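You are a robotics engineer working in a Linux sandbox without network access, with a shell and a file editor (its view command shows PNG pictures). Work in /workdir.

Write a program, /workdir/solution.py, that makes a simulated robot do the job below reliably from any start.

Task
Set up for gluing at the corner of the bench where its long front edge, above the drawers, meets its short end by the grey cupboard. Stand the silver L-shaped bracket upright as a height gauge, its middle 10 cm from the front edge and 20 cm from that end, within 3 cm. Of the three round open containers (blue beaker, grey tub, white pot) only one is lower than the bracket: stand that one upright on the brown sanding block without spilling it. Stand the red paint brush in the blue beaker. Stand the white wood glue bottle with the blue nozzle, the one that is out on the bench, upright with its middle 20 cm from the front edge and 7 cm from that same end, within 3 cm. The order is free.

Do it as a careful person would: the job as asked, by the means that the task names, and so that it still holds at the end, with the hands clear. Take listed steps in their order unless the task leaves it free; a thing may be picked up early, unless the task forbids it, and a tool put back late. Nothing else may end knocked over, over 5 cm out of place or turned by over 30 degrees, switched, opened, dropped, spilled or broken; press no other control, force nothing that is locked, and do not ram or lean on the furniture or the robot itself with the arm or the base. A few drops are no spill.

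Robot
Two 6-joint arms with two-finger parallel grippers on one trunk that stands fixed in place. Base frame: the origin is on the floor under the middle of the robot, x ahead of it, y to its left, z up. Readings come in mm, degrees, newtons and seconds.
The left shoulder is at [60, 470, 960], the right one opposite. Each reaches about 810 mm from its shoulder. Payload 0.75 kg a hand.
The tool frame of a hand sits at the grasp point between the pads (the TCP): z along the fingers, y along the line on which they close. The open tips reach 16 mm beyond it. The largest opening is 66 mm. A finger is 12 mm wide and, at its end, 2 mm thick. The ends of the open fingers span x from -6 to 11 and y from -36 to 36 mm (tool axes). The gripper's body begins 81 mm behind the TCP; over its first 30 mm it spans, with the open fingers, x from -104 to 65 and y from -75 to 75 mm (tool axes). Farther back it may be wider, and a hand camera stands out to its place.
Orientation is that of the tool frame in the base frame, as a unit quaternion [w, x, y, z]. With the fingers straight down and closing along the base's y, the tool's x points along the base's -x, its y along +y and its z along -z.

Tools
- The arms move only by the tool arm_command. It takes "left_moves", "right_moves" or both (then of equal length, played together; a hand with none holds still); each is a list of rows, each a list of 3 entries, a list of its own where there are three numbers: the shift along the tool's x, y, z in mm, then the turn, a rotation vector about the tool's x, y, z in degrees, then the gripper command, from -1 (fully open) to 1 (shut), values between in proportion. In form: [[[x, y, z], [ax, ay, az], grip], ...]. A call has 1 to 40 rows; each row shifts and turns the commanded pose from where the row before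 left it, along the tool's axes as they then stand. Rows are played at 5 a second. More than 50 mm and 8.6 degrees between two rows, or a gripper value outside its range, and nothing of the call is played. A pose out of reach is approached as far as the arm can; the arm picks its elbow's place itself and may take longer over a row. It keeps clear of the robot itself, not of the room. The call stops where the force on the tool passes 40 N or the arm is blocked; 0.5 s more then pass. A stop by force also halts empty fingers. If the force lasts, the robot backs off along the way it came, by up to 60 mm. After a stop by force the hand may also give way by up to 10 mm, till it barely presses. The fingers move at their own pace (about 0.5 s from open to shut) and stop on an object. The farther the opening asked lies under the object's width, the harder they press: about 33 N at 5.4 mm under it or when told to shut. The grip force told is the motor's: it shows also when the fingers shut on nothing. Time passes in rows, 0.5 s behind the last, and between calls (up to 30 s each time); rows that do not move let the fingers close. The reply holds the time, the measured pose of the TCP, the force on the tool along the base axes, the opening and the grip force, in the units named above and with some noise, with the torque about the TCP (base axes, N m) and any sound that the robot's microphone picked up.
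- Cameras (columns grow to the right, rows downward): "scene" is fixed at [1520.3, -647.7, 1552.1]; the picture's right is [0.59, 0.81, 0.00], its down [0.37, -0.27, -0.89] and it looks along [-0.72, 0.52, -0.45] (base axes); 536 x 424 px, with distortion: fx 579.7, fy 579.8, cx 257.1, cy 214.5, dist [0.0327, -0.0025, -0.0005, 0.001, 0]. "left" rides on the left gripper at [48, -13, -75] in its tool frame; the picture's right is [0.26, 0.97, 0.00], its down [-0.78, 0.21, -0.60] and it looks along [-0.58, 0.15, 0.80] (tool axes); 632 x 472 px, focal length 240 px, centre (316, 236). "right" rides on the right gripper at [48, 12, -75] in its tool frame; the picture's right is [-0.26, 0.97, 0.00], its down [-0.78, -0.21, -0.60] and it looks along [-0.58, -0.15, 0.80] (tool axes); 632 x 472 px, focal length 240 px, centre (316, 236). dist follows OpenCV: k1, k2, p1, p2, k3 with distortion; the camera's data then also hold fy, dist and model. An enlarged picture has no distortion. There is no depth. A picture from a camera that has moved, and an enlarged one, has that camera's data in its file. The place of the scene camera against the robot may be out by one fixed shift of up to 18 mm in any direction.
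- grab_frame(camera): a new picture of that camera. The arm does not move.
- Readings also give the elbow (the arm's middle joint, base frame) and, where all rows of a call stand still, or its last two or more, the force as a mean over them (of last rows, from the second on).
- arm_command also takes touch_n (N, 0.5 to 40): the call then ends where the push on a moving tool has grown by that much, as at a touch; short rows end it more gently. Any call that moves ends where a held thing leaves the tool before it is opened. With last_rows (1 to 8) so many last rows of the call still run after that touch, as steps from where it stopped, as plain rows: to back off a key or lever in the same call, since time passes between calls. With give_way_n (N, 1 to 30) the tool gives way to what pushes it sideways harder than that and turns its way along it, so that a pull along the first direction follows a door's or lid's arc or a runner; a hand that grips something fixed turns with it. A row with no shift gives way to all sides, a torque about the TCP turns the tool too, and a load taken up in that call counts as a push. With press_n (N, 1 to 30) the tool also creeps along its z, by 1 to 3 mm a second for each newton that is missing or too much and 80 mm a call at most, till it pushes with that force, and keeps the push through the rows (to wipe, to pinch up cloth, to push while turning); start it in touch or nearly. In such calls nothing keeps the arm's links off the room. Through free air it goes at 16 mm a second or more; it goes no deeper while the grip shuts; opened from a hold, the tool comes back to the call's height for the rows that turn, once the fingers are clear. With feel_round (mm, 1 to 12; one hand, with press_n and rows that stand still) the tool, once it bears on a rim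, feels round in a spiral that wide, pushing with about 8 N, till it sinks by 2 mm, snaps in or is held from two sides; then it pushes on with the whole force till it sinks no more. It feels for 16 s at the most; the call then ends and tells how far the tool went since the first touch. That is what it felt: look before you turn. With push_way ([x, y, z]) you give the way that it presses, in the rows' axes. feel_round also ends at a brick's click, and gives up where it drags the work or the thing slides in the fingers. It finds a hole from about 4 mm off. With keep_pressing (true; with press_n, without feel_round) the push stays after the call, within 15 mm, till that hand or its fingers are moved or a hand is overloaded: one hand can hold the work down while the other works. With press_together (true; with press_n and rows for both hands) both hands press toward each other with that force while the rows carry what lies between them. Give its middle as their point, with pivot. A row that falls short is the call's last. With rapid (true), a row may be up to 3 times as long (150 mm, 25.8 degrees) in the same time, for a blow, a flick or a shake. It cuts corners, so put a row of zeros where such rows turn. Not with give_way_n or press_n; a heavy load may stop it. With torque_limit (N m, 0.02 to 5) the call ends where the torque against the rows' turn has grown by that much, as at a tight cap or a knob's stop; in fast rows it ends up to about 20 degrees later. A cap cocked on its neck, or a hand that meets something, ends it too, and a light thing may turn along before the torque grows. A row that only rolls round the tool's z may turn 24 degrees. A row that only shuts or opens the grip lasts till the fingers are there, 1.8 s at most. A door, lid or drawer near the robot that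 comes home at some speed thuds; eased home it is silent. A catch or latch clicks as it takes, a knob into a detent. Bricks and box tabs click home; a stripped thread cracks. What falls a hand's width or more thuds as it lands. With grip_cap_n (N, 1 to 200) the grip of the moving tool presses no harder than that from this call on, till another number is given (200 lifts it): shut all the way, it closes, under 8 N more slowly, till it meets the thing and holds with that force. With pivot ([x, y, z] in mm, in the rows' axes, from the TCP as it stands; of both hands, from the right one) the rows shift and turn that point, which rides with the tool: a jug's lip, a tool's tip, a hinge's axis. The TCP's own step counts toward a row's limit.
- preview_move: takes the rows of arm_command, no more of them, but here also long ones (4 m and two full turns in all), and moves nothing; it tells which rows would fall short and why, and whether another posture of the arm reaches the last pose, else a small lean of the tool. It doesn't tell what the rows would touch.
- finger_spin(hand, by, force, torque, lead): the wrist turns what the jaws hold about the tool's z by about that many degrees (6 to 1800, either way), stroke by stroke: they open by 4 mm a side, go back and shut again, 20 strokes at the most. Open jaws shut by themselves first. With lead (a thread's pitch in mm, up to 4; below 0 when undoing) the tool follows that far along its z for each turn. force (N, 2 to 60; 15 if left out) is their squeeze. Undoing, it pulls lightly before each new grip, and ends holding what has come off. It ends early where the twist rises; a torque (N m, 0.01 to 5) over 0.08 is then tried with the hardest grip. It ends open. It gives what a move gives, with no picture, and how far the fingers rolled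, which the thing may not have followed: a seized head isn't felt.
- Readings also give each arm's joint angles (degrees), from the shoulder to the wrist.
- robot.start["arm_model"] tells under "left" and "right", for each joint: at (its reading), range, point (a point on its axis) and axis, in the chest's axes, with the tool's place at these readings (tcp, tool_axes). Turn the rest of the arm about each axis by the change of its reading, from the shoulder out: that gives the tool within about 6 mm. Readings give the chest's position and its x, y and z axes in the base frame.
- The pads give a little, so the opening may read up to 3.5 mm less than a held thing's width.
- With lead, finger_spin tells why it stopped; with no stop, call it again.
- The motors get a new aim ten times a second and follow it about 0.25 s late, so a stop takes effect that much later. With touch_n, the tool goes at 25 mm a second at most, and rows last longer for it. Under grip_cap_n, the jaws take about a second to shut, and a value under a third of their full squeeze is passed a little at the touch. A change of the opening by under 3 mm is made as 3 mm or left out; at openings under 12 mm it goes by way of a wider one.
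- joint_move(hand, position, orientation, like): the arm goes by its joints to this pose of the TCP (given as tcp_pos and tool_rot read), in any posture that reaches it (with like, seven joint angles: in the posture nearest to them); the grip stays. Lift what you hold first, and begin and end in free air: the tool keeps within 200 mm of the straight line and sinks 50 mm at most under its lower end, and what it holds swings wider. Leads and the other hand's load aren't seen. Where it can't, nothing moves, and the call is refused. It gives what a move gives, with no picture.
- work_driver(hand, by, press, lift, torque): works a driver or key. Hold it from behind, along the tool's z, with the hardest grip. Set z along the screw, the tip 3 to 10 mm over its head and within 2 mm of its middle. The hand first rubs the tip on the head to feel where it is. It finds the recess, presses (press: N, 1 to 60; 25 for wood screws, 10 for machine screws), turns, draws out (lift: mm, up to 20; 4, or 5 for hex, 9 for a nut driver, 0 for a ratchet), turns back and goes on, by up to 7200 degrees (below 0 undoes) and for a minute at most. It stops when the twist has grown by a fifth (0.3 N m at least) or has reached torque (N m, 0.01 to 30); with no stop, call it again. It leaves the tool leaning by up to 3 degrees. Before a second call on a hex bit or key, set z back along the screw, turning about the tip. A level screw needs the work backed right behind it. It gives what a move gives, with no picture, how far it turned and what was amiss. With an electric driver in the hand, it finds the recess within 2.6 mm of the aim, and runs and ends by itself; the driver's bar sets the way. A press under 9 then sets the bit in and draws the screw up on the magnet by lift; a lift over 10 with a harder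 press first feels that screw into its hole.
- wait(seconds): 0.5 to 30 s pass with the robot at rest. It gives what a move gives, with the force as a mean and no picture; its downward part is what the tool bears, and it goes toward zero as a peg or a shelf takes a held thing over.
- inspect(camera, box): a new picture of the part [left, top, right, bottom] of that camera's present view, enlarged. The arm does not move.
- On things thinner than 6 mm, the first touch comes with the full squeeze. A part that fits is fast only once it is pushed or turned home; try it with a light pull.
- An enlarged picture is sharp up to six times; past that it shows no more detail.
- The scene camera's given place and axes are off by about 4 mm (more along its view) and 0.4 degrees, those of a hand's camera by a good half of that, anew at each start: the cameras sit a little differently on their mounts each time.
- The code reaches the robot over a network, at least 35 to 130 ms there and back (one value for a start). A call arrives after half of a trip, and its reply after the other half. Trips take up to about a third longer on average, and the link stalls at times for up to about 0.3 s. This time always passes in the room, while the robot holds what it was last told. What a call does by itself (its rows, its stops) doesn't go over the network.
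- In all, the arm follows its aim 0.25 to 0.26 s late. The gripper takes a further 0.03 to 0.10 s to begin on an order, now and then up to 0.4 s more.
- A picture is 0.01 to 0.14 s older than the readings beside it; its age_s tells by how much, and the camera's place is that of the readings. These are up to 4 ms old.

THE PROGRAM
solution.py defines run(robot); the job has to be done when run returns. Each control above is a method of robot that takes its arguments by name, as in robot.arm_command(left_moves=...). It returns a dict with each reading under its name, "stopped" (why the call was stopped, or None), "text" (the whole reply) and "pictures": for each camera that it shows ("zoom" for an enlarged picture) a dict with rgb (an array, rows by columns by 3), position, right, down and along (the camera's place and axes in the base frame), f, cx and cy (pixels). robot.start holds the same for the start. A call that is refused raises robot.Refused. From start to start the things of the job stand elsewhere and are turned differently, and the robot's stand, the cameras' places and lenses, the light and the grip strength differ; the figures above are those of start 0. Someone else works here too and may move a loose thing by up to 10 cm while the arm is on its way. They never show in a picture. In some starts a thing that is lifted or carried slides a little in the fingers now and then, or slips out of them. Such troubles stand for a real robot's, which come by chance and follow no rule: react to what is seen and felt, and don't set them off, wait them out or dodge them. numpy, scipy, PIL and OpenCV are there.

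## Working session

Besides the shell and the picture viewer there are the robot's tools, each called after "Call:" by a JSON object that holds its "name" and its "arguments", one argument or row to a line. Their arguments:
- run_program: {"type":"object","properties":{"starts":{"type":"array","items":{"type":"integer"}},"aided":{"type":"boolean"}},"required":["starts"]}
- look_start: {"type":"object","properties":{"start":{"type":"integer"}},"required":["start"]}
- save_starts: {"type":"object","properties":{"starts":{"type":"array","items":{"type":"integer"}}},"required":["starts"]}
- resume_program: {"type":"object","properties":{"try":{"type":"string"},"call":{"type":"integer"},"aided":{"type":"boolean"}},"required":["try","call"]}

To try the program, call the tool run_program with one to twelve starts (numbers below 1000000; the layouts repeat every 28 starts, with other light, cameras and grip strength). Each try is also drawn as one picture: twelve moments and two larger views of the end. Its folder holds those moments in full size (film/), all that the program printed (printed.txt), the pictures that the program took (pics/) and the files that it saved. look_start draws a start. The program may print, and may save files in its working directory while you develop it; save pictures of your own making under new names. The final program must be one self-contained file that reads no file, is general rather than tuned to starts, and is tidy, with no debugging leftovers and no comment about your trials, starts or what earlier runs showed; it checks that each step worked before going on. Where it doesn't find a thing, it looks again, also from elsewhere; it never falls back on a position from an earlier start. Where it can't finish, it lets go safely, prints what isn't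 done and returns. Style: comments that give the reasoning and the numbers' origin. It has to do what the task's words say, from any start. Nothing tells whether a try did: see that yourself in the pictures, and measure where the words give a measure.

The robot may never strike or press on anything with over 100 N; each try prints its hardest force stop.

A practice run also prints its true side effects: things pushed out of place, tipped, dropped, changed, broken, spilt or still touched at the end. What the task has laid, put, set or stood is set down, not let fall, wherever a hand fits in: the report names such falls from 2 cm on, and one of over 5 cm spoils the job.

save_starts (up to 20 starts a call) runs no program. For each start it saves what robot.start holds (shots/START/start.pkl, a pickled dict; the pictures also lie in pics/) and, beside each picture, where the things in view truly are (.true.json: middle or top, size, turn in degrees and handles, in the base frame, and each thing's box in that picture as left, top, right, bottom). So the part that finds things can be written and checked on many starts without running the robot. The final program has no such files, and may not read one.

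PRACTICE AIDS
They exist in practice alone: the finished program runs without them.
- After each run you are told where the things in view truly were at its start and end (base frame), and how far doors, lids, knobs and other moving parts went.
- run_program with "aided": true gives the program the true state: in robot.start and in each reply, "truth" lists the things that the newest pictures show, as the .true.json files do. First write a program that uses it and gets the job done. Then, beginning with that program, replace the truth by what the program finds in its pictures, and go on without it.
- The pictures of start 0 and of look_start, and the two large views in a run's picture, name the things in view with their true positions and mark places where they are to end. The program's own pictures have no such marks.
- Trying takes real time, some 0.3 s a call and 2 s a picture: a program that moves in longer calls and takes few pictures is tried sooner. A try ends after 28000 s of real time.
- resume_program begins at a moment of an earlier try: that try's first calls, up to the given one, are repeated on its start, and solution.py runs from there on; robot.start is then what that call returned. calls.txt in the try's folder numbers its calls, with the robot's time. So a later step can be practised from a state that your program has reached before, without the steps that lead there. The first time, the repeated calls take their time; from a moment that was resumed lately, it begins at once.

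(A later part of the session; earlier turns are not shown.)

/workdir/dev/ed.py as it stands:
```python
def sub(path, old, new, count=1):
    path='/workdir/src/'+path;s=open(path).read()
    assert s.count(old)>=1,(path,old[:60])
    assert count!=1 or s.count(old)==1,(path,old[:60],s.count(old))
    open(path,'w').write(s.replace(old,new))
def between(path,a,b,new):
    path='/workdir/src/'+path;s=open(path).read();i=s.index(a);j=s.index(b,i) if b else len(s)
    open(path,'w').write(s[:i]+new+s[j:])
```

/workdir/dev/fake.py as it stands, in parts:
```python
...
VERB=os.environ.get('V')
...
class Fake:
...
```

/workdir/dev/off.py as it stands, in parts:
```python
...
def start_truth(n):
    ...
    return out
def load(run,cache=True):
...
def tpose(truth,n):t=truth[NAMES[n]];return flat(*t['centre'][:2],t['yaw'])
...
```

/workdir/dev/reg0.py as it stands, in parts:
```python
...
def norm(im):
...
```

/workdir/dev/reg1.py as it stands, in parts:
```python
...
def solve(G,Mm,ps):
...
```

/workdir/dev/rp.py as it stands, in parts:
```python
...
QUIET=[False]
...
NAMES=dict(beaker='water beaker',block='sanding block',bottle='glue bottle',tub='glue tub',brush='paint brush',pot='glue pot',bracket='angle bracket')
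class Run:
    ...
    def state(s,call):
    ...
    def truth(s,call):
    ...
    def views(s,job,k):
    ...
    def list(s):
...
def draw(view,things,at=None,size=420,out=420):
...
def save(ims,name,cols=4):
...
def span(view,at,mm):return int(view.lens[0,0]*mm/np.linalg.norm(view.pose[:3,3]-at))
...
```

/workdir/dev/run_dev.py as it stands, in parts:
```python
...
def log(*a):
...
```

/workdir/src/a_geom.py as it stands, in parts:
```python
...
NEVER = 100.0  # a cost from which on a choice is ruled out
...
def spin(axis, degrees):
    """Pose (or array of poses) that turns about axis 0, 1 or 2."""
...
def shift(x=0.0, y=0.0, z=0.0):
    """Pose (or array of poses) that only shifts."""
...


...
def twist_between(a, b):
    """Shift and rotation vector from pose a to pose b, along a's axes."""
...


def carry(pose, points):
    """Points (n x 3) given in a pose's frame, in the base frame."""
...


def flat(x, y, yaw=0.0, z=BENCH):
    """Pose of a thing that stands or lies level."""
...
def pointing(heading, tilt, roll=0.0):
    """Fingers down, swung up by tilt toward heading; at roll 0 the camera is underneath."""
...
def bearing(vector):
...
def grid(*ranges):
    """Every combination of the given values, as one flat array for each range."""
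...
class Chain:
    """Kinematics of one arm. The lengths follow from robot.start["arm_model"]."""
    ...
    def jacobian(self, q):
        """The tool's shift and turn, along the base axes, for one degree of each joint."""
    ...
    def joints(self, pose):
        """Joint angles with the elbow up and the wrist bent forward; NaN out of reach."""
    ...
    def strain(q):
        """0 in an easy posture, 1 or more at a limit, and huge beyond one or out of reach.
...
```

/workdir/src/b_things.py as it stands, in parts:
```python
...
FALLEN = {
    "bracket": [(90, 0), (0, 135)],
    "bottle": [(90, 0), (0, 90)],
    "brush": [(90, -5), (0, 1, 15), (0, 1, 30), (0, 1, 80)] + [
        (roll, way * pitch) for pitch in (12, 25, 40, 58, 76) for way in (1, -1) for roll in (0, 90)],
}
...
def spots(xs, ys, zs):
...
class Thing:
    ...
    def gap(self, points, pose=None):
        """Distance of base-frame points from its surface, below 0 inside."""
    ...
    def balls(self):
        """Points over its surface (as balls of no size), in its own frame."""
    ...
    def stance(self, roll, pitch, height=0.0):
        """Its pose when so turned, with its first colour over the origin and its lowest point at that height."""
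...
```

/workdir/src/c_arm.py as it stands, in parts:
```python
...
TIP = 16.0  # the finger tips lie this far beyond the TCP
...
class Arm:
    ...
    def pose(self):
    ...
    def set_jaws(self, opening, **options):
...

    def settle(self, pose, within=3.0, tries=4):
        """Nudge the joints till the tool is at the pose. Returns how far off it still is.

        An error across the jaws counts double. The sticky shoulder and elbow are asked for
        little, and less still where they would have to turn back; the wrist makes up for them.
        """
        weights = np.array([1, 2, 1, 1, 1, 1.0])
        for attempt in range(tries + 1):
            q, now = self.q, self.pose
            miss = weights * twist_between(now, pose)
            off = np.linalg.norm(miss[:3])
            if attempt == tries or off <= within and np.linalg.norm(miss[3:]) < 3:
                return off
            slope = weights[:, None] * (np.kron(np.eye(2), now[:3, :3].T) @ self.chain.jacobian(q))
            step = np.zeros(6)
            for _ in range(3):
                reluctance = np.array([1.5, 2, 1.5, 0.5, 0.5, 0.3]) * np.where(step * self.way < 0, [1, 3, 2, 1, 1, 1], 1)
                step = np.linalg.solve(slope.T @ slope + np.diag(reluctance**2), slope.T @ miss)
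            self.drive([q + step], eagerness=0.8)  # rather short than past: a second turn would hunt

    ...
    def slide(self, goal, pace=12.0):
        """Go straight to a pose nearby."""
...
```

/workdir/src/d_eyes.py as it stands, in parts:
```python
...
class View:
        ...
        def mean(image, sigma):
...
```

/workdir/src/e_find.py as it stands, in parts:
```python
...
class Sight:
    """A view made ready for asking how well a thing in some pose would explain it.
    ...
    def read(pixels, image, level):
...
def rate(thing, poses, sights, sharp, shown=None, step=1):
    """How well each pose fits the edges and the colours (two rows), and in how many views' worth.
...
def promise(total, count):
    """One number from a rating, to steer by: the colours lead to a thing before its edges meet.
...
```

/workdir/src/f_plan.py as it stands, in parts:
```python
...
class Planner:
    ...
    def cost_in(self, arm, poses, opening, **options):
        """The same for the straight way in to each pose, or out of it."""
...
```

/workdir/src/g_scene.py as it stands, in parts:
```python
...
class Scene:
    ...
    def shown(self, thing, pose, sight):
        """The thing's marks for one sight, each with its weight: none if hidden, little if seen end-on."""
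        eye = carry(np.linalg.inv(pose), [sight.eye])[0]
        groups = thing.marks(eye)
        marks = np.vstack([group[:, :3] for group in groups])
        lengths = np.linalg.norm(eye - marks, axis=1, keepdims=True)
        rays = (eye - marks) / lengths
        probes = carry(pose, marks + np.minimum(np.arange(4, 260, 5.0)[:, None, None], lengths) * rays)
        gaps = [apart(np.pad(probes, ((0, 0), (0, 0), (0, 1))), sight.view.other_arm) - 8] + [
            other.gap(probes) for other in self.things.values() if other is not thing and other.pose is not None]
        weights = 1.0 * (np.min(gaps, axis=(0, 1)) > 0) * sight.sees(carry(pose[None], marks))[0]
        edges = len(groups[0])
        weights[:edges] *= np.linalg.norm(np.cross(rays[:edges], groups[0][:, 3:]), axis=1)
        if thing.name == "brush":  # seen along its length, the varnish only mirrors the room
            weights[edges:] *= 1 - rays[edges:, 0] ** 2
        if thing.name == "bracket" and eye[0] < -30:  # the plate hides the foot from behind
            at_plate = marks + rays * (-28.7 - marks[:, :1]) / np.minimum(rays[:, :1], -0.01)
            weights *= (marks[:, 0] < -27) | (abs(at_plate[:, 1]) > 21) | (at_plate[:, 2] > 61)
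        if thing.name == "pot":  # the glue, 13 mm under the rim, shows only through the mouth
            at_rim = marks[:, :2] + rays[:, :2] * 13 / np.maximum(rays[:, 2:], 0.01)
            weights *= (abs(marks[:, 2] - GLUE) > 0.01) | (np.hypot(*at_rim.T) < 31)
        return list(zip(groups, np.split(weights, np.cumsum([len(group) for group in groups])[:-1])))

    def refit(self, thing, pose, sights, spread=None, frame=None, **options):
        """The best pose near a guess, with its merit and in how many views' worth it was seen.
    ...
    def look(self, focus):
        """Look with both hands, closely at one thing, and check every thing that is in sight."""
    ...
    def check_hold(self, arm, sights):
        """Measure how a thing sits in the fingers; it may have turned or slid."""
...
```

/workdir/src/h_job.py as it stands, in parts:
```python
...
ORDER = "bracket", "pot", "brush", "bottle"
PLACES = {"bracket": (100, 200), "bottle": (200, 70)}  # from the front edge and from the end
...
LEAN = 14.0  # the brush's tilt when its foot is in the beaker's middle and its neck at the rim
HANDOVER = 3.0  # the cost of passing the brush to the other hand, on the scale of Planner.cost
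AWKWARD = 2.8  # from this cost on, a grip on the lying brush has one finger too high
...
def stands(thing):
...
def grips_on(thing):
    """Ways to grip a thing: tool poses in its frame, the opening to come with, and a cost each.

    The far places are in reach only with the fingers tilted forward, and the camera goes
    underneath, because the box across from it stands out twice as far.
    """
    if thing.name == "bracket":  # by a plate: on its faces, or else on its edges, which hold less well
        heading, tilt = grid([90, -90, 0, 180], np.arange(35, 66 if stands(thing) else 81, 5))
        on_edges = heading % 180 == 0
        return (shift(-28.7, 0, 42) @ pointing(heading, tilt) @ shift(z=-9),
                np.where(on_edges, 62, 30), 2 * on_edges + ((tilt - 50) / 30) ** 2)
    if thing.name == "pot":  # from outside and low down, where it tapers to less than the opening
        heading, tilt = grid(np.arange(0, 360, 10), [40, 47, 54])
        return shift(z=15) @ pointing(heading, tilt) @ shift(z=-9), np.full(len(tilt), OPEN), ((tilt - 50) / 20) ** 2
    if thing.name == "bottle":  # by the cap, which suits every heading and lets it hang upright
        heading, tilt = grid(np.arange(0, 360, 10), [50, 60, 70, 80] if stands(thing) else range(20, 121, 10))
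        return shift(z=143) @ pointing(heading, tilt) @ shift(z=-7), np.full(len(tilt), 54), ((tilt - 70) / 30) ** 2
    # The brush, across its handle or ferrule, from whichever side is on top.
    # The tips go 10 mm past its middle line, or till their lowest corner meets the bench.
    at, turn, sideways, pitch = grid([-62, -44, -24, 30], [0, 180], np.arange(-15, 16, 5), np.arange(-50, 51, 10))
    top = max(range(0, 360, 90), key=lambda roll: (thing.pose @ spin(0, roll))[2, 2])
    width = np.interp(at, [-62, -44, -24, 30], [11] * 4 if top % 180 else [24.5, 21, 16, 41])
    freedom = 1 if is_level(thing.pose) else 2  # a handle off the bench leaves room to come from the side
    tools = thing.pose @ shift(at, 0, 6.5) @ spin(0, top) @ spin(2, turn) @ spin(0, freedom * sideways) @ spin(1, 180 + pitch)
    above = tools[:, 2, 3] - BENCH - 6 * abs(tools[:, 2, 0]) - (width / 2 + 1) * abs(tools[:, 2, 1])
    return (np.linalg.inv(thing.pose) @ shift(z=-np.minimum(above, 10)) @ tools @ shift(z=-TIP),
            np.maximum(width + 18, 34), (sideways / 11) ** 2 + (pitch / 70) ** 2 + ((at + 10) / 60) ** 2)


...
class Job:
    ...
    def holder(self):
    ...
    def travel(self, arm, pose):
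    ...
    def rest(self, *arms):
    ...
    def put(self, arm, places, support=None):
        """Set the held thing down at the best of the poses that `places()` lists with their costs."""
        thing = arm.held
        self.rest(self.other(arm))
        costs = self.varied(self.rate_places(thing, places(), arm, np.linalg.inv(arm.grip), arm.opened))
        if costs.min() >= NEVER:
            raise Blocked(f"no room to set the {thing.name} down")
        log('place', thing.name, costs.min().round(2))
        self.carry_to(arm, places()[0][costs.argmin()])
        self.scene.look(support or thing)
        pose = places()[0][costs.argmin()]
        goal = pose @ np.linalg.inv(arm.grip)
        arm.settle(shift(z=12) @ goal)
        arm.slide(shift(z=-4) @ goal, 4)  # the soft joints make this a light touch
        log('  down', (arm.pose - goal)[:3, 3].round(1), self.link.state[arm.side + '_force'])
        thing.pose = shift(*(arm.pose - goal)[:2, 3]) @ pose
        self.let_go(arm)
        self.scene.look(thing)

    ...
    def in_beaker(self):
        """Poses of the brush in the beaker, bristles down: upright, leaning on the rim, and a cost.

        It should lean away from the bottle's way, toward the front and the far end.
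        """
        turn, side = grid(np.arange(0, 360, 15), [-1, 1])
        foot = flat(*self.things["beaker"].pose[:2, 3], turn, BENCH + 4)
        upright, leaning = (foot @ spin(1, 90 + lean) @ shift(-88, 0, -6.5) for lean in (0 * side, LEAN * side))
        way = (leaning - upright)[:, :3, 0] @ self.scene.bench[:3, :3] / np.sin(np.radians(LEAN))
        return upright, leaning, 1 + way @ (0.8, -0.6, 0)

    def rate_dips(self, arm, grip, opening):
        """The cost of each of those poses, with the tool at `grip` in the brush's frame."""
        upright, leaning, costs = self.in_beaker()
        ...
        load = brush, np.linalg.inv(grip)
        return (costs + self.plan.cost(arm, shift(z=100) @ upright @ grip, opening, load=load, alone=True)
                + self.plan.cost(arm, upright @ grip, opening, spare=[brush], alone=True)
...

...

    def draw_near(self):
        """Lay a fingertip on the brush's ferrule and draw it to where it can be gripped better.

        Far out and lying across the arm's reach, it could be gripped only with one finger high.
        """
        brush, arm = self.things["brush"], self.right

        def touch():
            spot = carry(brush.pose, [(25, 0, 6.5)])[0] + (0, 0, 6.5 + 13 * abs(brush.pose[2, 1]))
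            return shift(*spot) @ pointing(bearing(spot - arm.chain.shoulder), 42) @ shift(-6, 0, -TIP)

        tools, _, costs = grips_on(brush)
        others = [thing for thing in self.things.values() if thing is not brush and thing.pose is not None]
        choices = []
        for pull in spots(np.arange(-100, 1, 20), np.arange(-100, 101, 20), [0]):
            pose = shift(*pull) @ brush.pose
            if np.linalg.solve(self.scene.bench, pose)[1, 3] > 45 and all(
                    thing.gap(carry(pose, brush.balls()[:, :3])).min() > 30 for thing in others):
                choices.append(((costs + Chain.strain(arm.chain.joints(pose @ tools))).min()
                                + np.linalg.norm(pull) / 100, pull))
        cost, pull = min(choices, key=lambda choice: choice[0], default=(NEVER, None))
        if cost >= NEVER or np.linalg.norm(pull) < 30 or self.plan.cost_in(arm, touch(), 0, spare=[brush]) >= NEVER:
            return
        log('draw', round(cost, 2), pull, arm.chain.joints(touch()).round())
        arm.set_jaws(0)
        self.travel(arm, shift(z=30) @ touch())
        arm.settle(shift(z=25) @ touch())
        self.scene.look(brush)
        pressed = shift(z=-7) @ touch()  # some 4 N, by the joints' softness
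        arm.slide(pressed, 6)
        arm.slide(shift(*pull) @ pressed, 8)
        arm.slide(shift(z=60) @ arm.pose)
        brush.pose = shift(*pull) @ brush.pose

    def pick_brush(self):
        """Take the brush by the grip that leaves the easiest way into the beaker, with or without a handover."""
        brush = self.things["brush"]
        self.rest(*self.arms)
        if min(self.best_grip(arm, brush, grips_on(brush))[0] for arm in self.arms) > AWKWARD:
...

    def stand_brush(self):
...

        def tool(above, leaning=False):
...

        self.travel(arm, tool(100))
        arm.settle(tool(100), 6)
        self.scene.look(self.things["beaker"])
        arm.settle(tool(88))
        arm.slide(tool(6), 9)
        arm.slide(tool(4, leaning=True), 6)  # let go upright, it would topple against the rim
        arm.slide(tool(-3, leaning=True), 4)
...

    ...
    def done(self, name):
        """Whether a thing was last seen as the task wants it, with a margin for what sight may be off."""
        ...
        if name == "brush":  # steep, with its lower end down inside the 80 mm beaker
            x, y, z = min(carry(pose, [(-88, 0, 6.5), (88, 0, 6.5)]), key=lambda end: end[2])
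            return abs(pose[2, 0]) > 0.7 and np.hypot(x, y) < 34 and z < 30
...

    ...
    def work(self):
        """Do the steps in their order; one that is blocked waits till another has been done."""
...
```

View /workdir/o.png

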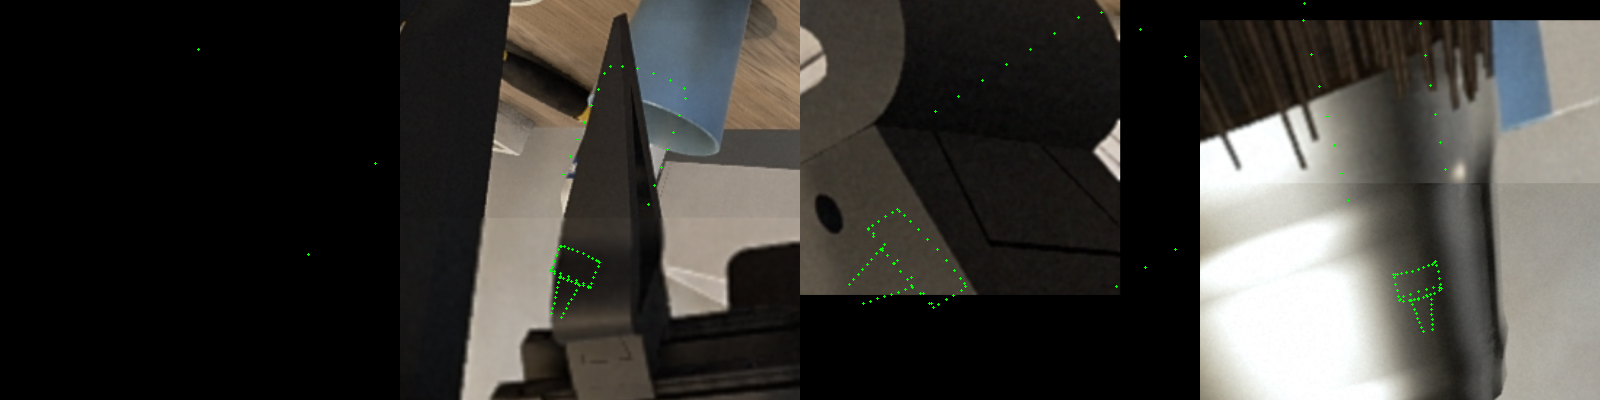

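```bash
cd /workdir; export OMP_NUM_THREADS=1 OPENBLAS_NUM_THREADS=1; cat > /tmp/e.py <<'E'
exec(open('/workdir/dev/ed.py').read())
sub('g_scene.py','np.minimum(np.arange(4, 260, 5.0)[:, None, None], lengths)','np.minimum(np.arange(4, lengths.max(), 6)[:, None, None], lengths)')
E
python3 /tmp/e.py; cat > dev/hold.py <<'E'
# in-hand fits with injected slides; error of the held thing's middle against truth (less the run's offset) and scatter at its far end
exec(open('/workdir/dev/rp.py').read().split("if __name__")[0])
QUIET[0]=True;rng=np.random.default_rng(0)
MID=dict(brush=(0,0,6.5),pot=(0,0,20),bottle=(0,0,87),bracket=(0,0,30));res=[]
for run in sys.argv[2:]:
    r=Run(run);L=r.looks[1];tr=r.truth(L['call']);ns=['beaker','pot','block','bracket']
    A=np.array([L['poses'][n][:2,3] for n in ns]);B=np.array([tr[NAMES[n]]['centre'][:2] for n in ns]);off=np.r_[(B-A).mean(0),0]
    for k,L in enumerate(r.looks):
        if L['kind']!='look' or not any(a['held'] for a in L['arms']):continue
        if k and r.looks[k-1]['focus']==L['focus']=='brush' and k%2:continue
        job=r.job(k);arm=job.holder();t=arm.held;sights=[Sight(v) for v in r.views(job,k)];g0=arm.grip;true=r.truth(L['call']+4)[NAMES[t.name]]['centre']-off;ends=[]
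        for trial in range(3):
            if trial:
                d=np.linalg.inv(arm.pose)[:3,2]*[1,0,1] if trial==1 else np.array([0,0,-1.])
                d=d/max(np.linalg.norm(d),.5)*rng.uniform(8,22);arm.grip=shift(*d)@spin(1,rng.normal()*5)@g0
            t.pose=arm.pose@arm.grip;flag='';t0=time.time()
            try:job.scene.check_hold(arm,sights)
            except Moved:flag='M'
            except Trouble:flag='T'
            ends.append(carry(t.pose,[(88,0,6.5) if t.name=='brush' else (0,0,0)])[0])
            res.append((run[-11:],L['call'],t.name,L['focus'],trial,flag,np.linalg.norm(carry(t.pose,[MID[t.name]])[0]-true),np.linalg.norm(ends[-1]-ends[0]),time.time()-t0))
pickle.dump(res,open(sys.argv[1],'wb'))
E
cat > dev/holdsum.py <<'E'
import pickle,sys,numpy as np
R=[x for f in sys.argv[1:] for x in pickle.load(open(f,'rb'))]
for name,focus in sorted({x[2:4] for x in R}):
    for inj in(0,1):
        X=[x for x in R if x[2:4]==(name,focus) and bool(x[4])==inj];e=np.array([x[6] for x in X]);s=np.array([x[7] for x in X])
        print('%-8s%-8s'%(name,focus),'inj' if inj else '   ',len(X),'M',sum(x[5]=='M' for x in X),'T',sum(x[5]=='T' for x in X),'err50/90/max',np.percentile(e,[50,90,100]).round(1),*(['end',np.percentile(s,[50,90,100]).round(1)] if inj else ['t %.1f'%np.mean([x[8] for x in X])]))
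print('worst',[(x[0][2:],x[1],x[2],x[5],round(x[6])) for x in sorted((x for x in R if not x[4]),key=lambda x:-x[6])[:6]])
E
cat > dev/holdrun.sh <<'E'
cd /workdir; export OMP_NUM_THREADS=1 OPENBLAS_NUM_THREADS=1
python3 dev/hold.py /tmp/h1.pkl runs/017_start{21,22,23,24,25,26,27} & python3 dev/hold.py /tmp/h2.pkl runs/017_start{28,32,36} runs/016_start{10,14,15,18}; wait; python3 dev/holdsum.py /tmp/h1.pkl /tmp/h2.pkl
E
time bash dev/holdrun.sh
```

```text
bottle  bottle       29 M 0 T 1 err50/90/max [ 1.8  3.3 24.8] t 0.3
bottle  bottle   inj 58 M 34 T 5 err50/90/max [ 8.8 22.7 45.9] end [10.2 29.9 55.1]
bracket bracket      28 M 0 T 0 err50/90/max [1.8 2.8 3.8] t 0.3
bracket bracket  inj 56 M 38 T 0 err50/90/max [ 3.4 13.3 17.7] end [ 2.7 12.9 19.4]
brush   beaker       15 M 1 T 0 err50/90/max [11.7 16.5 21.5] t 0.3
brush   beaker   inj 30 M 24 T 0 err50/90/max [11.6 20.2 25.3] end [ 9.3 20.4 24.8]
brush   brush        34 M 0 T 0 err50/90/max [4.3 7.  9. ] t 0.2
brush   brush    inj 68 M 40 T 3 err50/90/max [ 8.5 20.  30.3] end [10.3 25.1 43.3]
pot     block        14 M 0 T 0 err50/90/max [2.8 6.  6.4] t 0.2
pot     block    inj 28 M 26 T 1 err50/90/max [ 4.7 14.6 22. ] end [ 6.1 26.  32.3]
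pot     pot          14 M 0 T 0 err50/90/max [1.7 5.7 7.7] t 0.2
pot     pot      inj 28 M 20 T 1 err50/90/max [ 8.7 19.  21.1] end [ 7.6 19.3 37.3]
worst [('6_start15', 285, 'bottle', 'T', 25), ('7_start21', 282, 'brush', '', 22), ('7_start26', 183, 'brush', '', 17), ('6_start18', 189, 'brush', '', 17), ('7_start23', 219, 'brush', '', 16), ('7_start32', 182, 'brush', '', 15)]
real	0m53.320s
user	1m33.325s
sys	0m3.021s
```

```bash
cd /workdir; sed -i "s/r.truth(L\['call'\]+4)/r.truth(L['call']+2)/" dev/hold.py; cat > /tmp/e.py <<'E'
exec(open('/workdir/dev/ed.py').read())
between('g_scene.py',"        pivot = shift(*(tool - thing.pose)[:3, 3]) @ thing.pose","        log('   in hand'",'''        pivot = shift(*(tool - thing.pose)[:3, 3]) @ thing.pose
        # Between the pads it can shift two ways and turn one, and by more than a close fit would find.
        turns = np.cumsum([4, 5, 6, 7, 8, 10, 12, 14, 15, 15])
        x, z, turn = grid(np.arange(-28, 29, 4), np.arange(-28, 29, 4), np.r_[0, turns, -turns])
        poses = tool @ shift(x, 0, z) @ spin(1, turn) @ arm.grip
        shown = [self.shown(thing, thing.pose, sight) for sight in sights]
        guess = poses[promise(*rate(thing, poses, sights, False, shown)).argmax()]
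        fit, other = (self.refit(thing, pose, sights, (3, 2, 3, 4, 6, 4), tool, stiffness=0.01) for pose in (thing.pose, guess))
        if fit.seen < 0.3:
            return
        if other.weight > fit.weight + 0.05:
            fit = other
''')
E
python3 /tmp/e.py; bash dev/holdrun.sh
```

```text
bottle  bottle       29 M 0 T 1 err50/90/max [ 1.8  2.9 24.8] t 0.6
bottle  bottle   inj 58 M 53 T 2 err50/90/max [ 3.   7.3 45.9] end [ 3.   8.2 23.5]
bracket bracket      28 M 0 T 0 err50/90/max [1.7 2.7 3.8] t 0.5
bracket bracket  inj 56 M 51 T 0 err50/90/max [1.8 4.5 8. ] end [1.1 3.6 7.8]
brush   beaker       15 M 1 T 0 err50/90/max [3.3 6.8 8.6] t 0.5
brush   beaker   inj 30 M 28 T 0 err50/90/max [2.9 5.7 8.1] end [ 2.7  6.6 13.1]
brush   brush        34 M 0 T 0 err50/90/max [4.4 7.  8. ] t 0.4
brush   brush    inj 68 M 62 T 1 err50/90/max [ 4.9 13.  20.3] end [ 3.1 11.1 26.9]
pot     block        14 M 1 T 0 err50/90/max [2.8 6.  9.3] t 0.5
pot     block    inj 28 M 26 T 0 err50/90/max [ 3.6  8.2 15.5] end [ 3.4  9.3 15.3]
pot     pot          14 M 2 T 0 err50/90/max [ 2.5  9.4 13.3] t 0.5
pot     pot      inj 28 M 27 T 0 err50/90/max [ 5.5 16.3 28.9] end [ 4.1 13.1 33.4]
worst [('6_start15', 285, 'bottle', 'T', 25), ('7_start24', 130, 'pot', 'M', 13), ('7_start21', 131, 'pot', 'M', 10), ('7_start24', 135, 'pot', 'M', 9), ('7_start36', 217, 'brush', '', 9), ('7_start36', 223, 'brush', '', 8)]
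```

```bash
cd /workdir; export OMP_NUM_THREADS=1 OPENBLAS_NUM_THREADS=1; cat > dev/h2.py <<'E'
exec(open('/workdir/dev/rp.py').read().split("if __name__")[0])
ims=[]
for a in sys.argv[1:]:
    run,c=a.split(':');r=Run(run);k=min(range(len(r.looks)),key=lambda k:abs(r.looks[k]['call']-int(c)));job=r.job(k);arm=job.holder();t=arm.held;views=r.views(job,k);p0=t.pose;print(a)
    try:job.scene.check_hold(arm,[Sight(v) for v in views])
    except Trouble as e:print(e)
    at=carry(p0,t.balls()[:,:3]).mean(0)
    for v in views:ims.append(draw(v,[(t,p0,(255,0,0)),(t,t.pose,(0,255,0))],at,min(1260,span(v,at,130 if t.name in('pot','bracket') else 260)),400))
save(ims,'o.png')
E
python3 dev/h2.py 017_start24:130 017_start21:131 017_start36:217 017_start36:223
```

```text
017_start24:130
   fit pot [0.55 0.61] [0.95]
   fit pot [0.64 0.61] [1.02]
   in hand [  2.  -15.1   6.7  -6.6  -0.6   2.4] gap -13.978992506955493
the pot has slid in the fingers
017_start21:131
   fit pot [0.6  0.87] [0.94]
   fit pot [0.66 0.85] [1.02]
   in hand [  0.7 -11.4   1.9  -3.5  -0.7   0.1] gap -16.431985175372482
the pot has slid in the fingers
017_start36:217
   fit brush [0.81 0.84] [0.75]
   fit brush [0.76 0.9 ] [0.8]
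   in hand [ 6.5  5.2  8.5  1.  -5.4  2.8] gap -5.028022289276123
017_start36:223
   fit brush [0.9  0.96] [0.73]
   fit brush [0.9  0.96] [0.73]
   in hand [ 0.6  0.9 -0.3  0.8  0.2  0.1] gap -3.870936155319214
```

View /workdir/o.png

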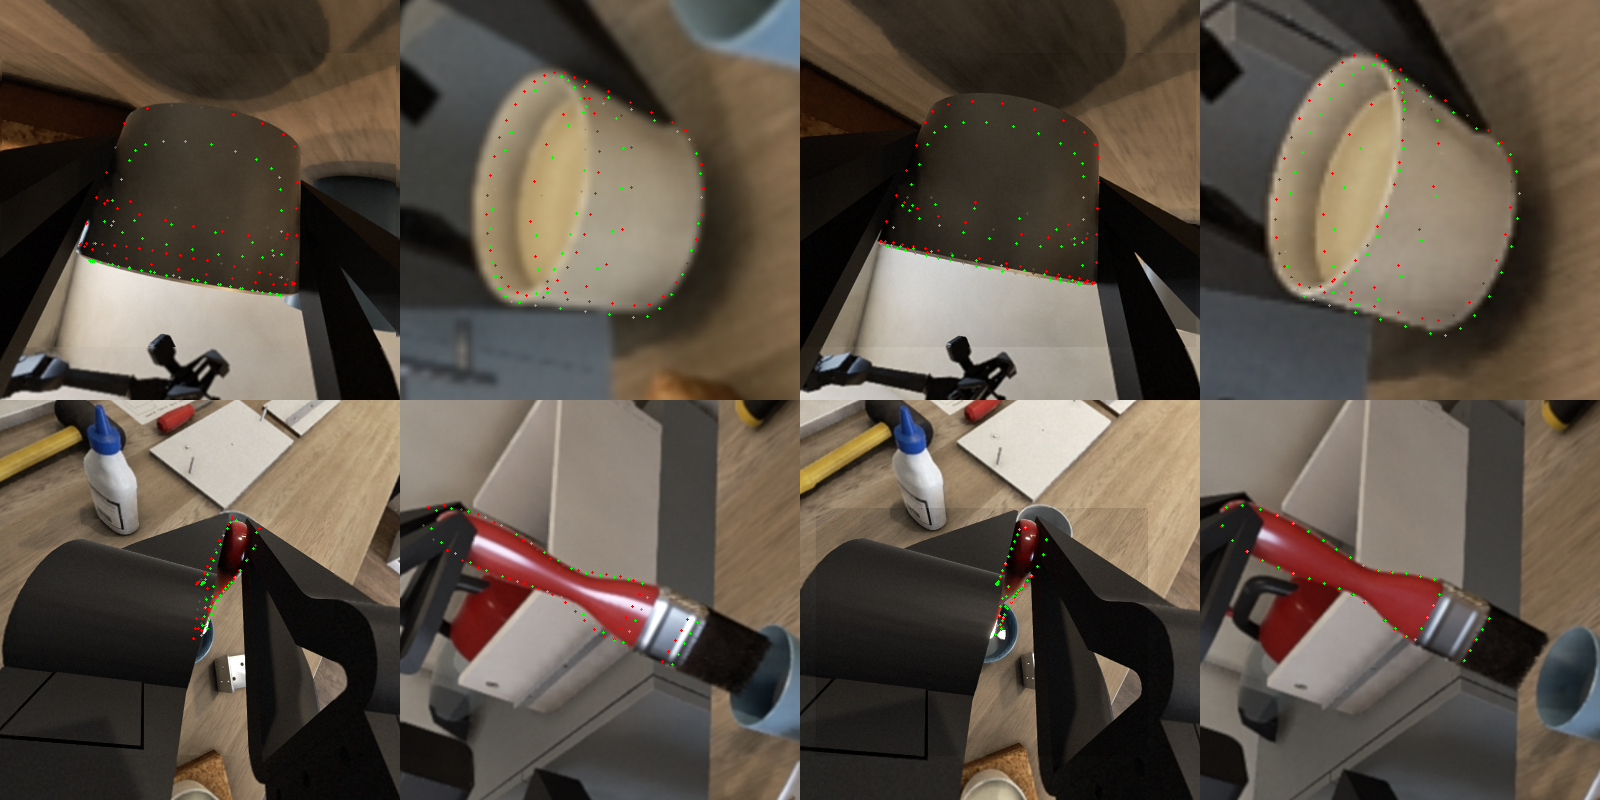

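```bash
cd /workdir; cat > /tmp/e.py <<'E'
exec(open('/workdir/dev/ed.py').read())
sub('g_scene.py',"        if other.weight > fit.weight + 0.05:\n","        if other.weight > 1.25 * fit.weight:  # along a camera's line of sight, small gains come by chance\n")
sub('g_scene.py',"(3, 2, 3, 4, 6, 4), tool, stiffness=0.01)","(3, 1.5, 3, 3, 5, 3), tool, stiffness=0.012)")
between('c_arm.py','    def settle(','            step = np.zeros(6)','''    def settle(self, pose, within=3.0, tries=4, point=(0, 0, 0)):
        """Nudge the joints till the tool is at the pose, as measured at a point of the tool frame.

        An error across the jaws counts double. The sticky shoulder and elbow are asked for
        little, and less still where they would have to turn back; the wrist makes up for them.
        """
        weights = np.array([1, 2, 1, 1, 1, 1.0])
        for _ in range(tries):
            q, now = self.q, self.pose
            miss = weights * twist_between(now @ shift(*point), pose @ shift(*point))
            if np.linalg.norm(miss[:3]) <= within and np.linalg.norm(miss[3:]) < 3:
                return
            slope = np.kron(np.eye(2), now[:3, :3].T) @ self.chain.jacobian(q)
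            slope[:3] += np.radians(np.cross(slope[3:].T, point).T)
            slope *= weights[:, None]
''')
sub('h_job.py','''        self.travel(arm, tool(100))
        arm.settle(tool(100), 6)
        self.scene.look(self.things["beaker"])
        arm.settle(tool(88))
        arm.slide(tool(6), 9)
''','''        # The bristles have 10 mm of play in the beaker's mouth. The first look is from so high
        # that they are clear of the rim even if the brush has slid down in the fingers.
        self.travel(arm, tool(HOVER))
        for above, within in (HOVER, 6), (90, 3):
            arm.settle(tool(above), within, point=carry(arm.grip, [FOOT])[0])
            self.scene.look(self.things["beaker"])
        arm.settle(tool(84), point=carry(arm.grip, [FOOT])[0])
        arm.slide(tool(6), 9)
''')
sub('h_job.py','shift(z=100) @ upright','shift(z=HOVER) @ upright')
sub('h_job.py','shift(-88, 0, -6.5) for lean','shift(*-FOOT) for lean')
sub('h_job.py','HANDOVER = 3.0 ','''FOOT = np.array([88, 0, 6.5])  # the middle of the bristles' ends, in the brush's frame
HOVER = 112.0  # how far the brush is first held above its place in the 80 mm beaker
HANDOVER = 3.0 ''')
sub('h_job.py','carry(pose, [(-88, 0, 6.5), (88, 0, 6.5)])','carry(pose, [FOOT, FOOT * (-1, 1, 1)])')
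sub('h_job.py','arm.settle(shift(z=12) @ goal)','arm.settle(shift(z=12) @ goal, point=arm.grip[:3, 3])')
E
python3 /tmp/e.py; grep -n "settle(" src/*.py; bash dev/holdrun.sh
```

```text
src/c_arm.py:129:    def settle(self, pose, within=3.0, tries=4, point=(0, 0, 0)):
src/h_job.py:184:            arm.settle(tool @ shift(z=-back), within, nudges)
src/h_job.py:235:        arm.settle(goal, 7, 3)
src/h_job.py:287:        arm.settle(shift(z=12) @ goal, point=arm.grip[:3, 3])
src/h_job.py:373:        giver.settle(offers[total.argmin()], 8, 2)
src/h_job.py:405:        arm.settle(shift(z=25) @ touch())
src/h_job.py:444:            arm.settle(tool(above), within, point=carry(arm.grip, [FOOT])[0])
src/h_job.py:446:        arm.settle(tool(84), point=carry(arm.grip, [FOOT])[0])
bottle  bottle       29 M 0 T 1 err50/90/max [ 1.7  2.9 24.8] t 0.5
bottle  bottle   inj 58 M 52 T 2 err50/90/max [ 3.2  7.9 45.9] end [ 3.6 10.  23.5]
bracket bracket      28 M 0 T 0 err50/90/max [1.7 2.7 3.8] t 0.4
bracket bracket  inj 56 M 50 T 0 err50/90/max [ 2.   5.1 11.3] end [ 1.2  5.7 10.3]
brush   beaker       15 M 2 T 0 err50/90/max [4. 5. 8.] t 0.4
brush   beaker   inj 30 M 28 T 0 err50/90/max [3.9 6.6 7.7] end [ 3.1  8.1 13.9]
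brush   brush        34 M 0 T 0 err50/90/max [4.2 6.3 8.3] t 0.4
brush   brush    inj 68 M 59 T 1 err50/90/max [ 5.  13.6 20.3] end [ 4.2 13.  29.4]
pot     block        14 M 1 T 0 err50/90/max [2.9 6.  9.4] t 0.4
pot     block    inj 28 M 26 T 0 err50/90/max [ 3.8  9.1 15.7] end [ 3.5  9.5 15.5]
pot     pot          14 M 0 T 0 err50/90/max [1.7 5.7 7.7] t 0.4
pot     pot      inj 28 M 26 T 0 err50/90/max [ 5.8 16.9 27.9] end [ 5.5 17.4 32.1]
worst [('6_start15', 285, 'bottle', 'T', 25), ('7_start24', 135, 'pot', 'M', 9), ('7_start36', 184, 'brush', '', 8), ('7_start36', 223, 'brush', '', 8), ('7_start32', 132, 'pot', '', 8), ('7_start36', 197, 'brush', '', 8)]
```

```bash
cd /workdir; export OMP_NUM_THREADS=1 OPENBLAS_NUM_THREADS=1; cat > /tmp/e.py <<'E'
exec(open('/workdir/dev/ed.py').read())
sub('h_job.py','arm.settle(shift(z=12) @ goal, point=arm.grip[:3, 3])','arm.settle(shift(z=12) @ goal)')
E
python3 /tmp/e.py
cat > dev/fake2.py <<'E'
# planning on random layouts:  fake2.py MODE first last   (MODE: mix, moved, bottle, bracket, brush)
exec(open('/workdir/dev/fake.py').read().split("for n in map")[0])
def tell(job):pass
_log=log
def log(*a):
    _log(*a)
    if a[0] in('TROUBLE','ASIDE','MAKE ROOM'):OUT.append('!'+' '.join(map(str,a[::2]))[:60]+(a[-1] if len(a)>3 else ''))
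BASE=[]
for n in range(28):
    tr=start_truth(n);c=np.array(tr['workbench top']['top'][:2]);b=flat(*c,-45)@shift(-900,-400)
    BASE.append((b,{k:np.linalg.solve(b,tpose(tr,k)) for k in('beaker','block','bottle','brush','pot','bracket')}))
mode=sys.argv[1]
def free(job,t,pose,gap=8):
    pts=carry(pose,t.balls()[:,:3]);loc=carry(np.linalg.inv(job.scene.bench),pts)
    return loc[:,:2].min()>-15 and not((loc[:,0]>370)&(loc[:,1]>270)).any() and loc[:,1].max()<480 and all(o.pose is None or o is t or (o.gap(pts).min()>gap and t.gap(carry(o.pose,o.balls()[:,:3]),pose).min()>gap) for o in job.things.values())
for n in range(int(sys.argv[2]),int(sys.argv[3])):
    rng=np.random.default_rng(n);OUT=[];r=Fake(n%28);job=Job(r);r.arms={a.side:a for a in job.arms};t0=time.time();T=job.things
    job.scene.bench=bench=BASE[rng.integers(28)][0];T['tub'].pose=bench@shift(319,218);base=BASE[rng.integers(28)][1]
    for k in base:
        for i in range(999):
            pose=bench@shift(*rng.normal(size=2)*12)@base[k]@spin(2,rng.uniform(0,360))
            if free(job,T[k],pose,12):break
        T[k].pose=pose
    for t in T.values():t.lost=False
    def disturb(t,stance=None,reach=100,around=None):
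        for i in range(999):
            a=rng.uniform(0,7);d=rng.uniform(.4,1)*reach;p=t.pose if around is None else around
            pose=flat(p[0,3]+d*np.cos(a),p[1,3]+d*np.sin(a),rng.uniform(0,360))@(np.eye(4) if stance is None else t.stance(*stance))
            if free(job,t,pose,8 if stance is None else 2):t.pose=pose;return
    if mode=='moved':k=list(base)[rng.integers(6)];disturb(T[k]);OUT.append(k)
    def look(f):
        for a in job.arms:
            if a.held:a.held.pose=a.pose@a.grip
    job.scene.look=look;job.survey=lambda:job.rest(*[a for a in job.arms[::-1] if not a.held])
    step=job.step;fell=[]
    def st(name):
        if name==mode and not fell:
            fell.append(FALLEN[name][rng.integers(len(FALLEN[name]))] if name!='brush' else [(0,0),(90,-5)][rng.integers(2)]);goal=T['beaker'].pose if name=='brush' else bench@shift(*PLACES[name][::-1]);u=rng.random()
            disturb(T[name],fell[0],100,u*goal+(1-u)*T[name].pose);OUT.append(str(fell[0]))
        step(name)
    job.step=st;job.work();miss=[k for k in ORDER if not job.done(k)]
    bad=[o for o in OUT if o[0]=='!']
    if miss or bad or VERB:print(n,'MISS' if miss else 'ok',*miss,'%.0fs cpu %.0f'%(r.state['clock'],time.time()-t0),OUT[0] if mode=='moved' else fell,dict(Counter(bad)),{k:np.linalg.solve(bench,T[k].pose)[:2,3].round().astype(int).tolist() for k in miss},flush=True)
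print(mode,'end')
E
(timeout 560 python3 dev/fake2.py mix 0 40 > a.txt 2>&1 & timeout 560 python3 dev/fake2.py moved 100 140 > b.txt 2>&1; wait); cut -c1-400 a.txt b.txt
```

```text
36 MISS brush 117s cpu 14 [] {'!TROUBLE no way to grip the brush': 6} {'brush': [504, 133]}
mix end
120 MISS bottle 154s cpu 11 bottle {'!TROUBLE no way to grip the bottle': 6} {'bottle': [249, 443]}
138 MISS brush 114s cpu 16 block {'!TROUBLE no way to grip the brush': 6} {'brush': [536, 133]}
moved end
```

```bash
cd /workdir; export OMP_NUM_THREADS=1 OPENBLAS_NUM_THREADS=1; cat >> dev/fake2.py <<'E'
if VERB:
    for k in miss:print(k,T[k].pose[:3,3].round(),bearing(T[k].pose[:3,0]).round(),[np.linalg.norm(T[k].pose[:2,3]-a.chain.shoulder[:2]).round() for a in job.arms],[Chain.strain(a.chain.joints(T[k].pose@grips_on(T[k])[0])).min().round(1) for a in job.arms])
    print({k:t.pose[:2,3].round().tolist() for k,t in T.items()})
E
for a in "mix 36 37" "moved 120 121" "moved 138 139"; do V=1 python3 dev/fake2.py $a | tail -2; done; python3 - <<'E'
import sys;sys.argv=['x']
exec(open('/workdir/dev/fake.py').read().split("for n in map")[0])
r=Fake(0);job=Job(r)
for k in ('brush','bottle','bracket','pot','beaker','block'):
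    print(k,sorted(int(min(np.linalg.norm(tpose(start_truth(n),k)[:2,3]-a.chain.shoulder[:2]) for a in job.arms)) for n in range(28)))
E
```

```text
brush [ 734. -189.  850.] 117.0 [np.float64(943.0), np.float64(730.0)] [np.float64(352.0), np.float64(352.0)]
{'beaker': [577.0, 93.0], 'block': [399.0, 81.0], 'bottle': [475.0, 164.0], 'tub': [663.0, 1.0], 'brush': [734.0, -189.0], 'pot': [399.0, 81.0], 'bracket': [496.0, 2.0]}
bottle [809. 174. 850.] -119.0 [np.float64(805.0), np.float64(987.0)] [np.float64(115.0), np.float64(352.0)]
{'beaker': [675.0, 65.0], 'block': [397.0, 45.0], 'bottle': [809.0, 174.0], 'tub': [699.0, -35.0], 'brush': [671.0, 51.0], 'pot': [397.0, 45.0], 'bracket': [532.0, -34.0]}
brush [ 757. -284.  850.] -41.0 [np.float64(1027.0), np.float64(722.0)] [np.float64(352.0), np.float64(103.8)]
{'beaker': [526.0, 7.0], 'block': [410.0, -33.0], 'bottle': [475.0, 93.0], 'tub': [663.0, -70.0], 'brush': [757.0, -284.0], 'pot': [410.0, -33.0], 'bracket': [496.0, -69.0]}
brush [550, 569, 572, 574, 597, 609, 619, 623, 623, 632, 635, 636, 641, 654, 662, 663, 666, 668, 669, 672, 679, 680, 681, 692, 698, 715, 716, 724]
bottle [545, 562, 564, 577, 591, 600, 612, 619, 620, 625, 631, 637, 641, 644, 648, 659, 661, 662, 665, 666, 671, 685, 689, 697, 697, 711, 713, 734]
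bracket [467, 471, 488, 490, 492, 497, 498, 501, 501, 503, 506, 508, 508, 511, 512, 514, 518, 525, 529, 541, 542, 545, 549, 553, 558, 578, 586, 628]
pot [422, 425, 451, 469, 471, 473, 478, 487, 490, 493, 502, 502, 514, 516, 517, 519, 526, 529, 531, 535, 544, 548, 556, 562, 564, 574, 576, 679]
beaker [560, 569, 584, 614, 618, 618, 627, 635, 637, 638, 638, 643, 644, 649, 654, 654, 657, 667, 668, 672, 678, 690, 692, 696, 708, 709, 713, 727]
block [434, 442, 444, 462, 463, 488, 488, 490, 498, 501, 503, 503, 505, 505, 507, 509, 509, 512, 520, 535, 540, 544, 545, 547, 551, 552, 566, 568]
```

```bash
cd /workdir; export OMP_NUM_THREADS=1 OPENBLAS_NUM_THREADS=1; cat > dev/moves.py <<'E'
import pickle,sys,numpy as np
for run in sys.argv[1:]:
    try:start,calls,*_=pickle.load(open(run+'/calls.pkl','rb'))
    except Exception:continue
    last={};st=start
    for i,(n,k,r) in enumerate(calls):
        if 'left_tcp_pos' in r:st=r
        for t in r.get('truth') or ():
            if 'centre' not in t or t['name'] not in('water beaker','sanding block','glue bottle','paint brush','glue pot','angle bracket','glue tub'):continue
            c=np.array(t['centre']);p=last.get(t['name'])
            held=any(st[s+'_grip_width']<62 and st[s+'_finger_force']>3 and np.linalg.norm(c-st[s+'_tcp_pos'])<120 for s in('left','right'))
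            if p is not None and not held and not p[1] and np.linalg.norm(c-p[0])>12 and abs(c[2]-p[0][2])<2:
                d=lambda c:int(min(np.linalg.norm(c[:2]-(60,y)) for y in(470,-470)))
                print(run[5:],i,t['name'],p[0][:2].astype(int),(c-p[0])[:2].astype(int),'reach',d(p[0]),'->',d(c))
            last[t['name']]=c,held
E
python3 dev/moves.py runs/01[3-7]_*
```

```text
014_start0 67 angle bracket [585 124] [-3 64] reach 628 -> 593
015_start13 145 paint brush [ 613 -182] [ 48 -63] reach 623 -> 641
016_start14 70 angle bracket [503 309] [-11 -55] reach 471 -> 482
016_start15 70 angle bracket [510 244] [ 65 -19] reach 503 -> 570
016_start19 71 angle bracket [530 199] [  9 -76] reach 542 -> 591
016_start19 72 angle bracket [539 123] [  3 -20] reach 591 -> 605
016_start21 538 angle bracket [479 262] [ 59 -24] reach 467 -> 531
017_start21 294 paint brush [566 149] [-5 19] reach 599 -> 584
017_start22 70 angle bracket [499 233] [ 78 -12] reach 498 -> 573
017_start24 158 paint brush [ 579 -224] [10 50] reach 574 -> 606
017_start36 228 water beaker [511  46] [-21  12] reach 619 -> 595
```

```bash
cd /workdir; export OMP_NUM_THREADS=1 OPENBLAS_NUM_THREADS=1; cat > /tmp/e.py <<'E'
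exec(open('/workdir/dev/ed.py').read())
between('h_job.py','    def draw_near(self):','    def pick_brush','''    def draw_near(self):
        """Lay a fingertip on the brush, best on its ferrule, and draw it to where it can be gripped better.

        Far out and lying across the arm's reach, it could be gripped only with one finger high.
        """
        brush, arm = self.things["brush"], self.right
        at, tilt = grid([25, 42, 2, -62], [42, 50, 58])

        def touches():
            tips = carry(brush.pose, np.c_[at, 0 * at, 0 * at + 6.5]) + (0, 0, 6.5 + 13 * abs(brush.pose[2, 1]))
            return shift(*tips.T) @ pointing(bearing(tips - arm.chain.shoulder), tilt) @ shift(-6, 0, -TIP)

        efforts = self.plan.cost_in(arm, touches(), 0, spare=[brush], least=8) + abs(at - 25) / 12 + (tilt - 42) / 12
        tools, _, costs = grips_on(brush)
        others = [thing for thing in self.things.values() if thing is not brush and thing.pose is not None]
        choices = []
        for pull in spots(np.arange(-100, 1, 20), np.arange(-100, 101, 20), [0]):
            pose = shift(*pull) @ brush.pose
            if np.linalg.solve(self.scene.bench, pose)[1, 3] > 45 and all(
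                    thing.gap(carry(pose, brush.balls()[:, :3])).min() > 30 for thing in others):
                choices.append(((costs + Chain.strain(arm.chain.joints(pose @ tools))).min()
                                + np.linalg.norm(pull) / 100, pull))
        _, pull = min(choices, key=lambda choice: choice[0], default=(NEVER, np.zeros(3)))
        if np.linalg.norm(pull) < 30 or efforts.min() >= NEVER:
            return
        k = efforts.argmin()
        log('draw', round(efforts[k], 2), at[k], tilt[k], pull, arm.chain.joints(touches()[k]).round())
        arm.set_jaws(0)
        self.travel(arm, shift(z=30) @ touches()[k])
        arm.settle(shift(z=25) @ touches()[k])
        self.scene.look(brush)
        pressed = shift(z=-7) @ touches()[k]  # some 4 N, by the joints' softness
        arm.slide(pressed, 6)
        arm.slide(shift(*pull) @ pressed, 8)
        arm.slide(shift(z=60) @ arm.pose)
        brush.pose = shift(*pull) @ brush.pose

''')
sub('h_job.py','[50, 60, 70, 80] if stands(thing) else range(20, 121, 10))','range(50, 91, 10) if stands(thing) else range(20, 121, 10))')
E
python3 /tmp/e.py; (for a in "mix 36 37" "moved 120 121" "moved 138 139"; do V=1 python3 dev/fake2.py $a | grep -E "draw|^1?[0-9][0-9] "; done; timeout 500 python3 dev/fake2.py bottle 200 225 ) > a.txt 2>&1 & (timeout 270 python3 dev/fake2.py bracket 300 320; timeout 270 python3 dev/fake2.py brush 400 420) > b.txt 2>&1; wait; cut -c1-300 a.txt b.txt
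```

```text
draw 1.32 25 50 [-100.  -20.    0.] [25. 54. 51.  0. 24. -0.]
36 ok 236s cpu 13 [] {} {}
120 MISS bottle 154s cpu 9 bottle {'!TROUBLE no way to grip the bottle': 6} {'bottle': [249, 443]}
draw 1.77 25 50 [-100.  -20.    0.] [13. 56. 48.  0. 26. -0.]
138 ok 179s cpu 10 block {} {}
202 ok 160s cpu 10 [(90, 0)] {'!TROUBLE the left arm cannot go straight there': 1} {}
205 ok 226s cpu 14 [(0, 90)] {'!TROUBLE the left arm cannot go straight there': 1} {}
208 ok 171s cpu 11 [(0, 90)] {'!TROUBLE the left arm cannot go straight there': 1} {}
214 ok 194s cpu 9 [(90, 0)] {'!TROUBLE the left arm cannot go straight there': 1} {}
222 ok 282s cpu 16 [(0, 90)] {'!TROUBLE no way to grip the bracket': 3, '!MAKE ROOM': 1} {}
223 MISS bottle 178s cpu 11 [(90, 0)] {'!TROUBLE no way to grip the bottle': 6} {'bottle': [12, 273]}
bottle end
300 ok 191s cpu 11 [(90, 0)] {'!TROUBLE no way to grip the bracket': 1} {}
302 MISS bracket 157s cpu 11 [(0, 135)] {'!TROUBLE no way to grip the bracket': 6} {'bracket': [200, 150]}
303 MISS bracket 158s cpu 10 [(0, 135)] {'!TROUBLE no way to grip the bracket': 6} {'bracket': [127, 261]}
304 ok 222s cpu 16 [(90, 0)] {'!TROUBLE no way to grip the bracket': 3} {}
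305 MISS bracket 172s cpu 11 [(0, 135)] {'!TROUBLE no way to grip the bracket': 6} {'bracket': [121, 339]}
306 MISS bracket 172s cpu 10 [(0, 135)] {'!TROUBLE no way to grip the bracket': 6} {'bracket': [136, 333]}
307 MISS bracket 188s cpu 11 [(0, 135)] {'!TROUBLE no way to grip the bracket': 6} {'bracket': [167, 192]}
308 MISS bracket 151s cpu 9 [(0, 135)] {'!TROUBLE no way to grip the bracket': 6} {'bracket': [31, 357]}
310 MISS bracket 128s cpu 11 [(0, 135)] {'!TROUBLE no way to grip the bracket': 6} {'bracket': [247, 132]}
311 MISS bracket 160s cpu 10 [(90, 0)] {'!TROUBLE no way to grip the bracket': 6} {'bracket': [268, 111]}
312 MISS bracket 162s cpu 12 [(0, 135)] {'!TROUBLE no way to grip the bracket': 6} {'bracket': [83, 282]}
314 MISS bracket 125s cpu 7 [(0, 135)] {'!TROUBLE no way to grip the bracket': 6} {'bracket': [124, 278]}
315 MISS bracket 160s cpu 10 [(0, 135)] {'!TROUBLE no way to grip the bracket': 6} {'bracket': [214, 37]}
317 MISS bracket 127s cpu 9 [(0, 135)] {'!TROUBLE no way to grip the bracket': 6} {'bracket': [241, 110]}
318 MISS bracket 126s cpu 8 [(0, 135)] {'!TROUBLE no way to grip the bracket': 6} {'bracket': [87, 266]}
319 MISS bracket 186s cpu 19 [(90, 0)] {'!TROUBLE no way to grip the bracket': 6, '!TROUBLE no free way for the left arm': 2, '!ASIDE': 1} {'bracket': [137, 177]}
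bracket end
400 ok 163s cpu 8 [(90, -5)] {'!TROUBLE no way to grip the brush': 1} {}
404 MISS bottle 157s cpu 8 [(0, 0)] {'!TROUBLE no way to grip the bottle': 6} {'bottle': [281, 363]}
408 MISS bracket 172s cpu 12 [(0, 0)] {'!TROUBLE no way to grip the bracket': 6} {'bracket': [63, 341]}
brush end
```

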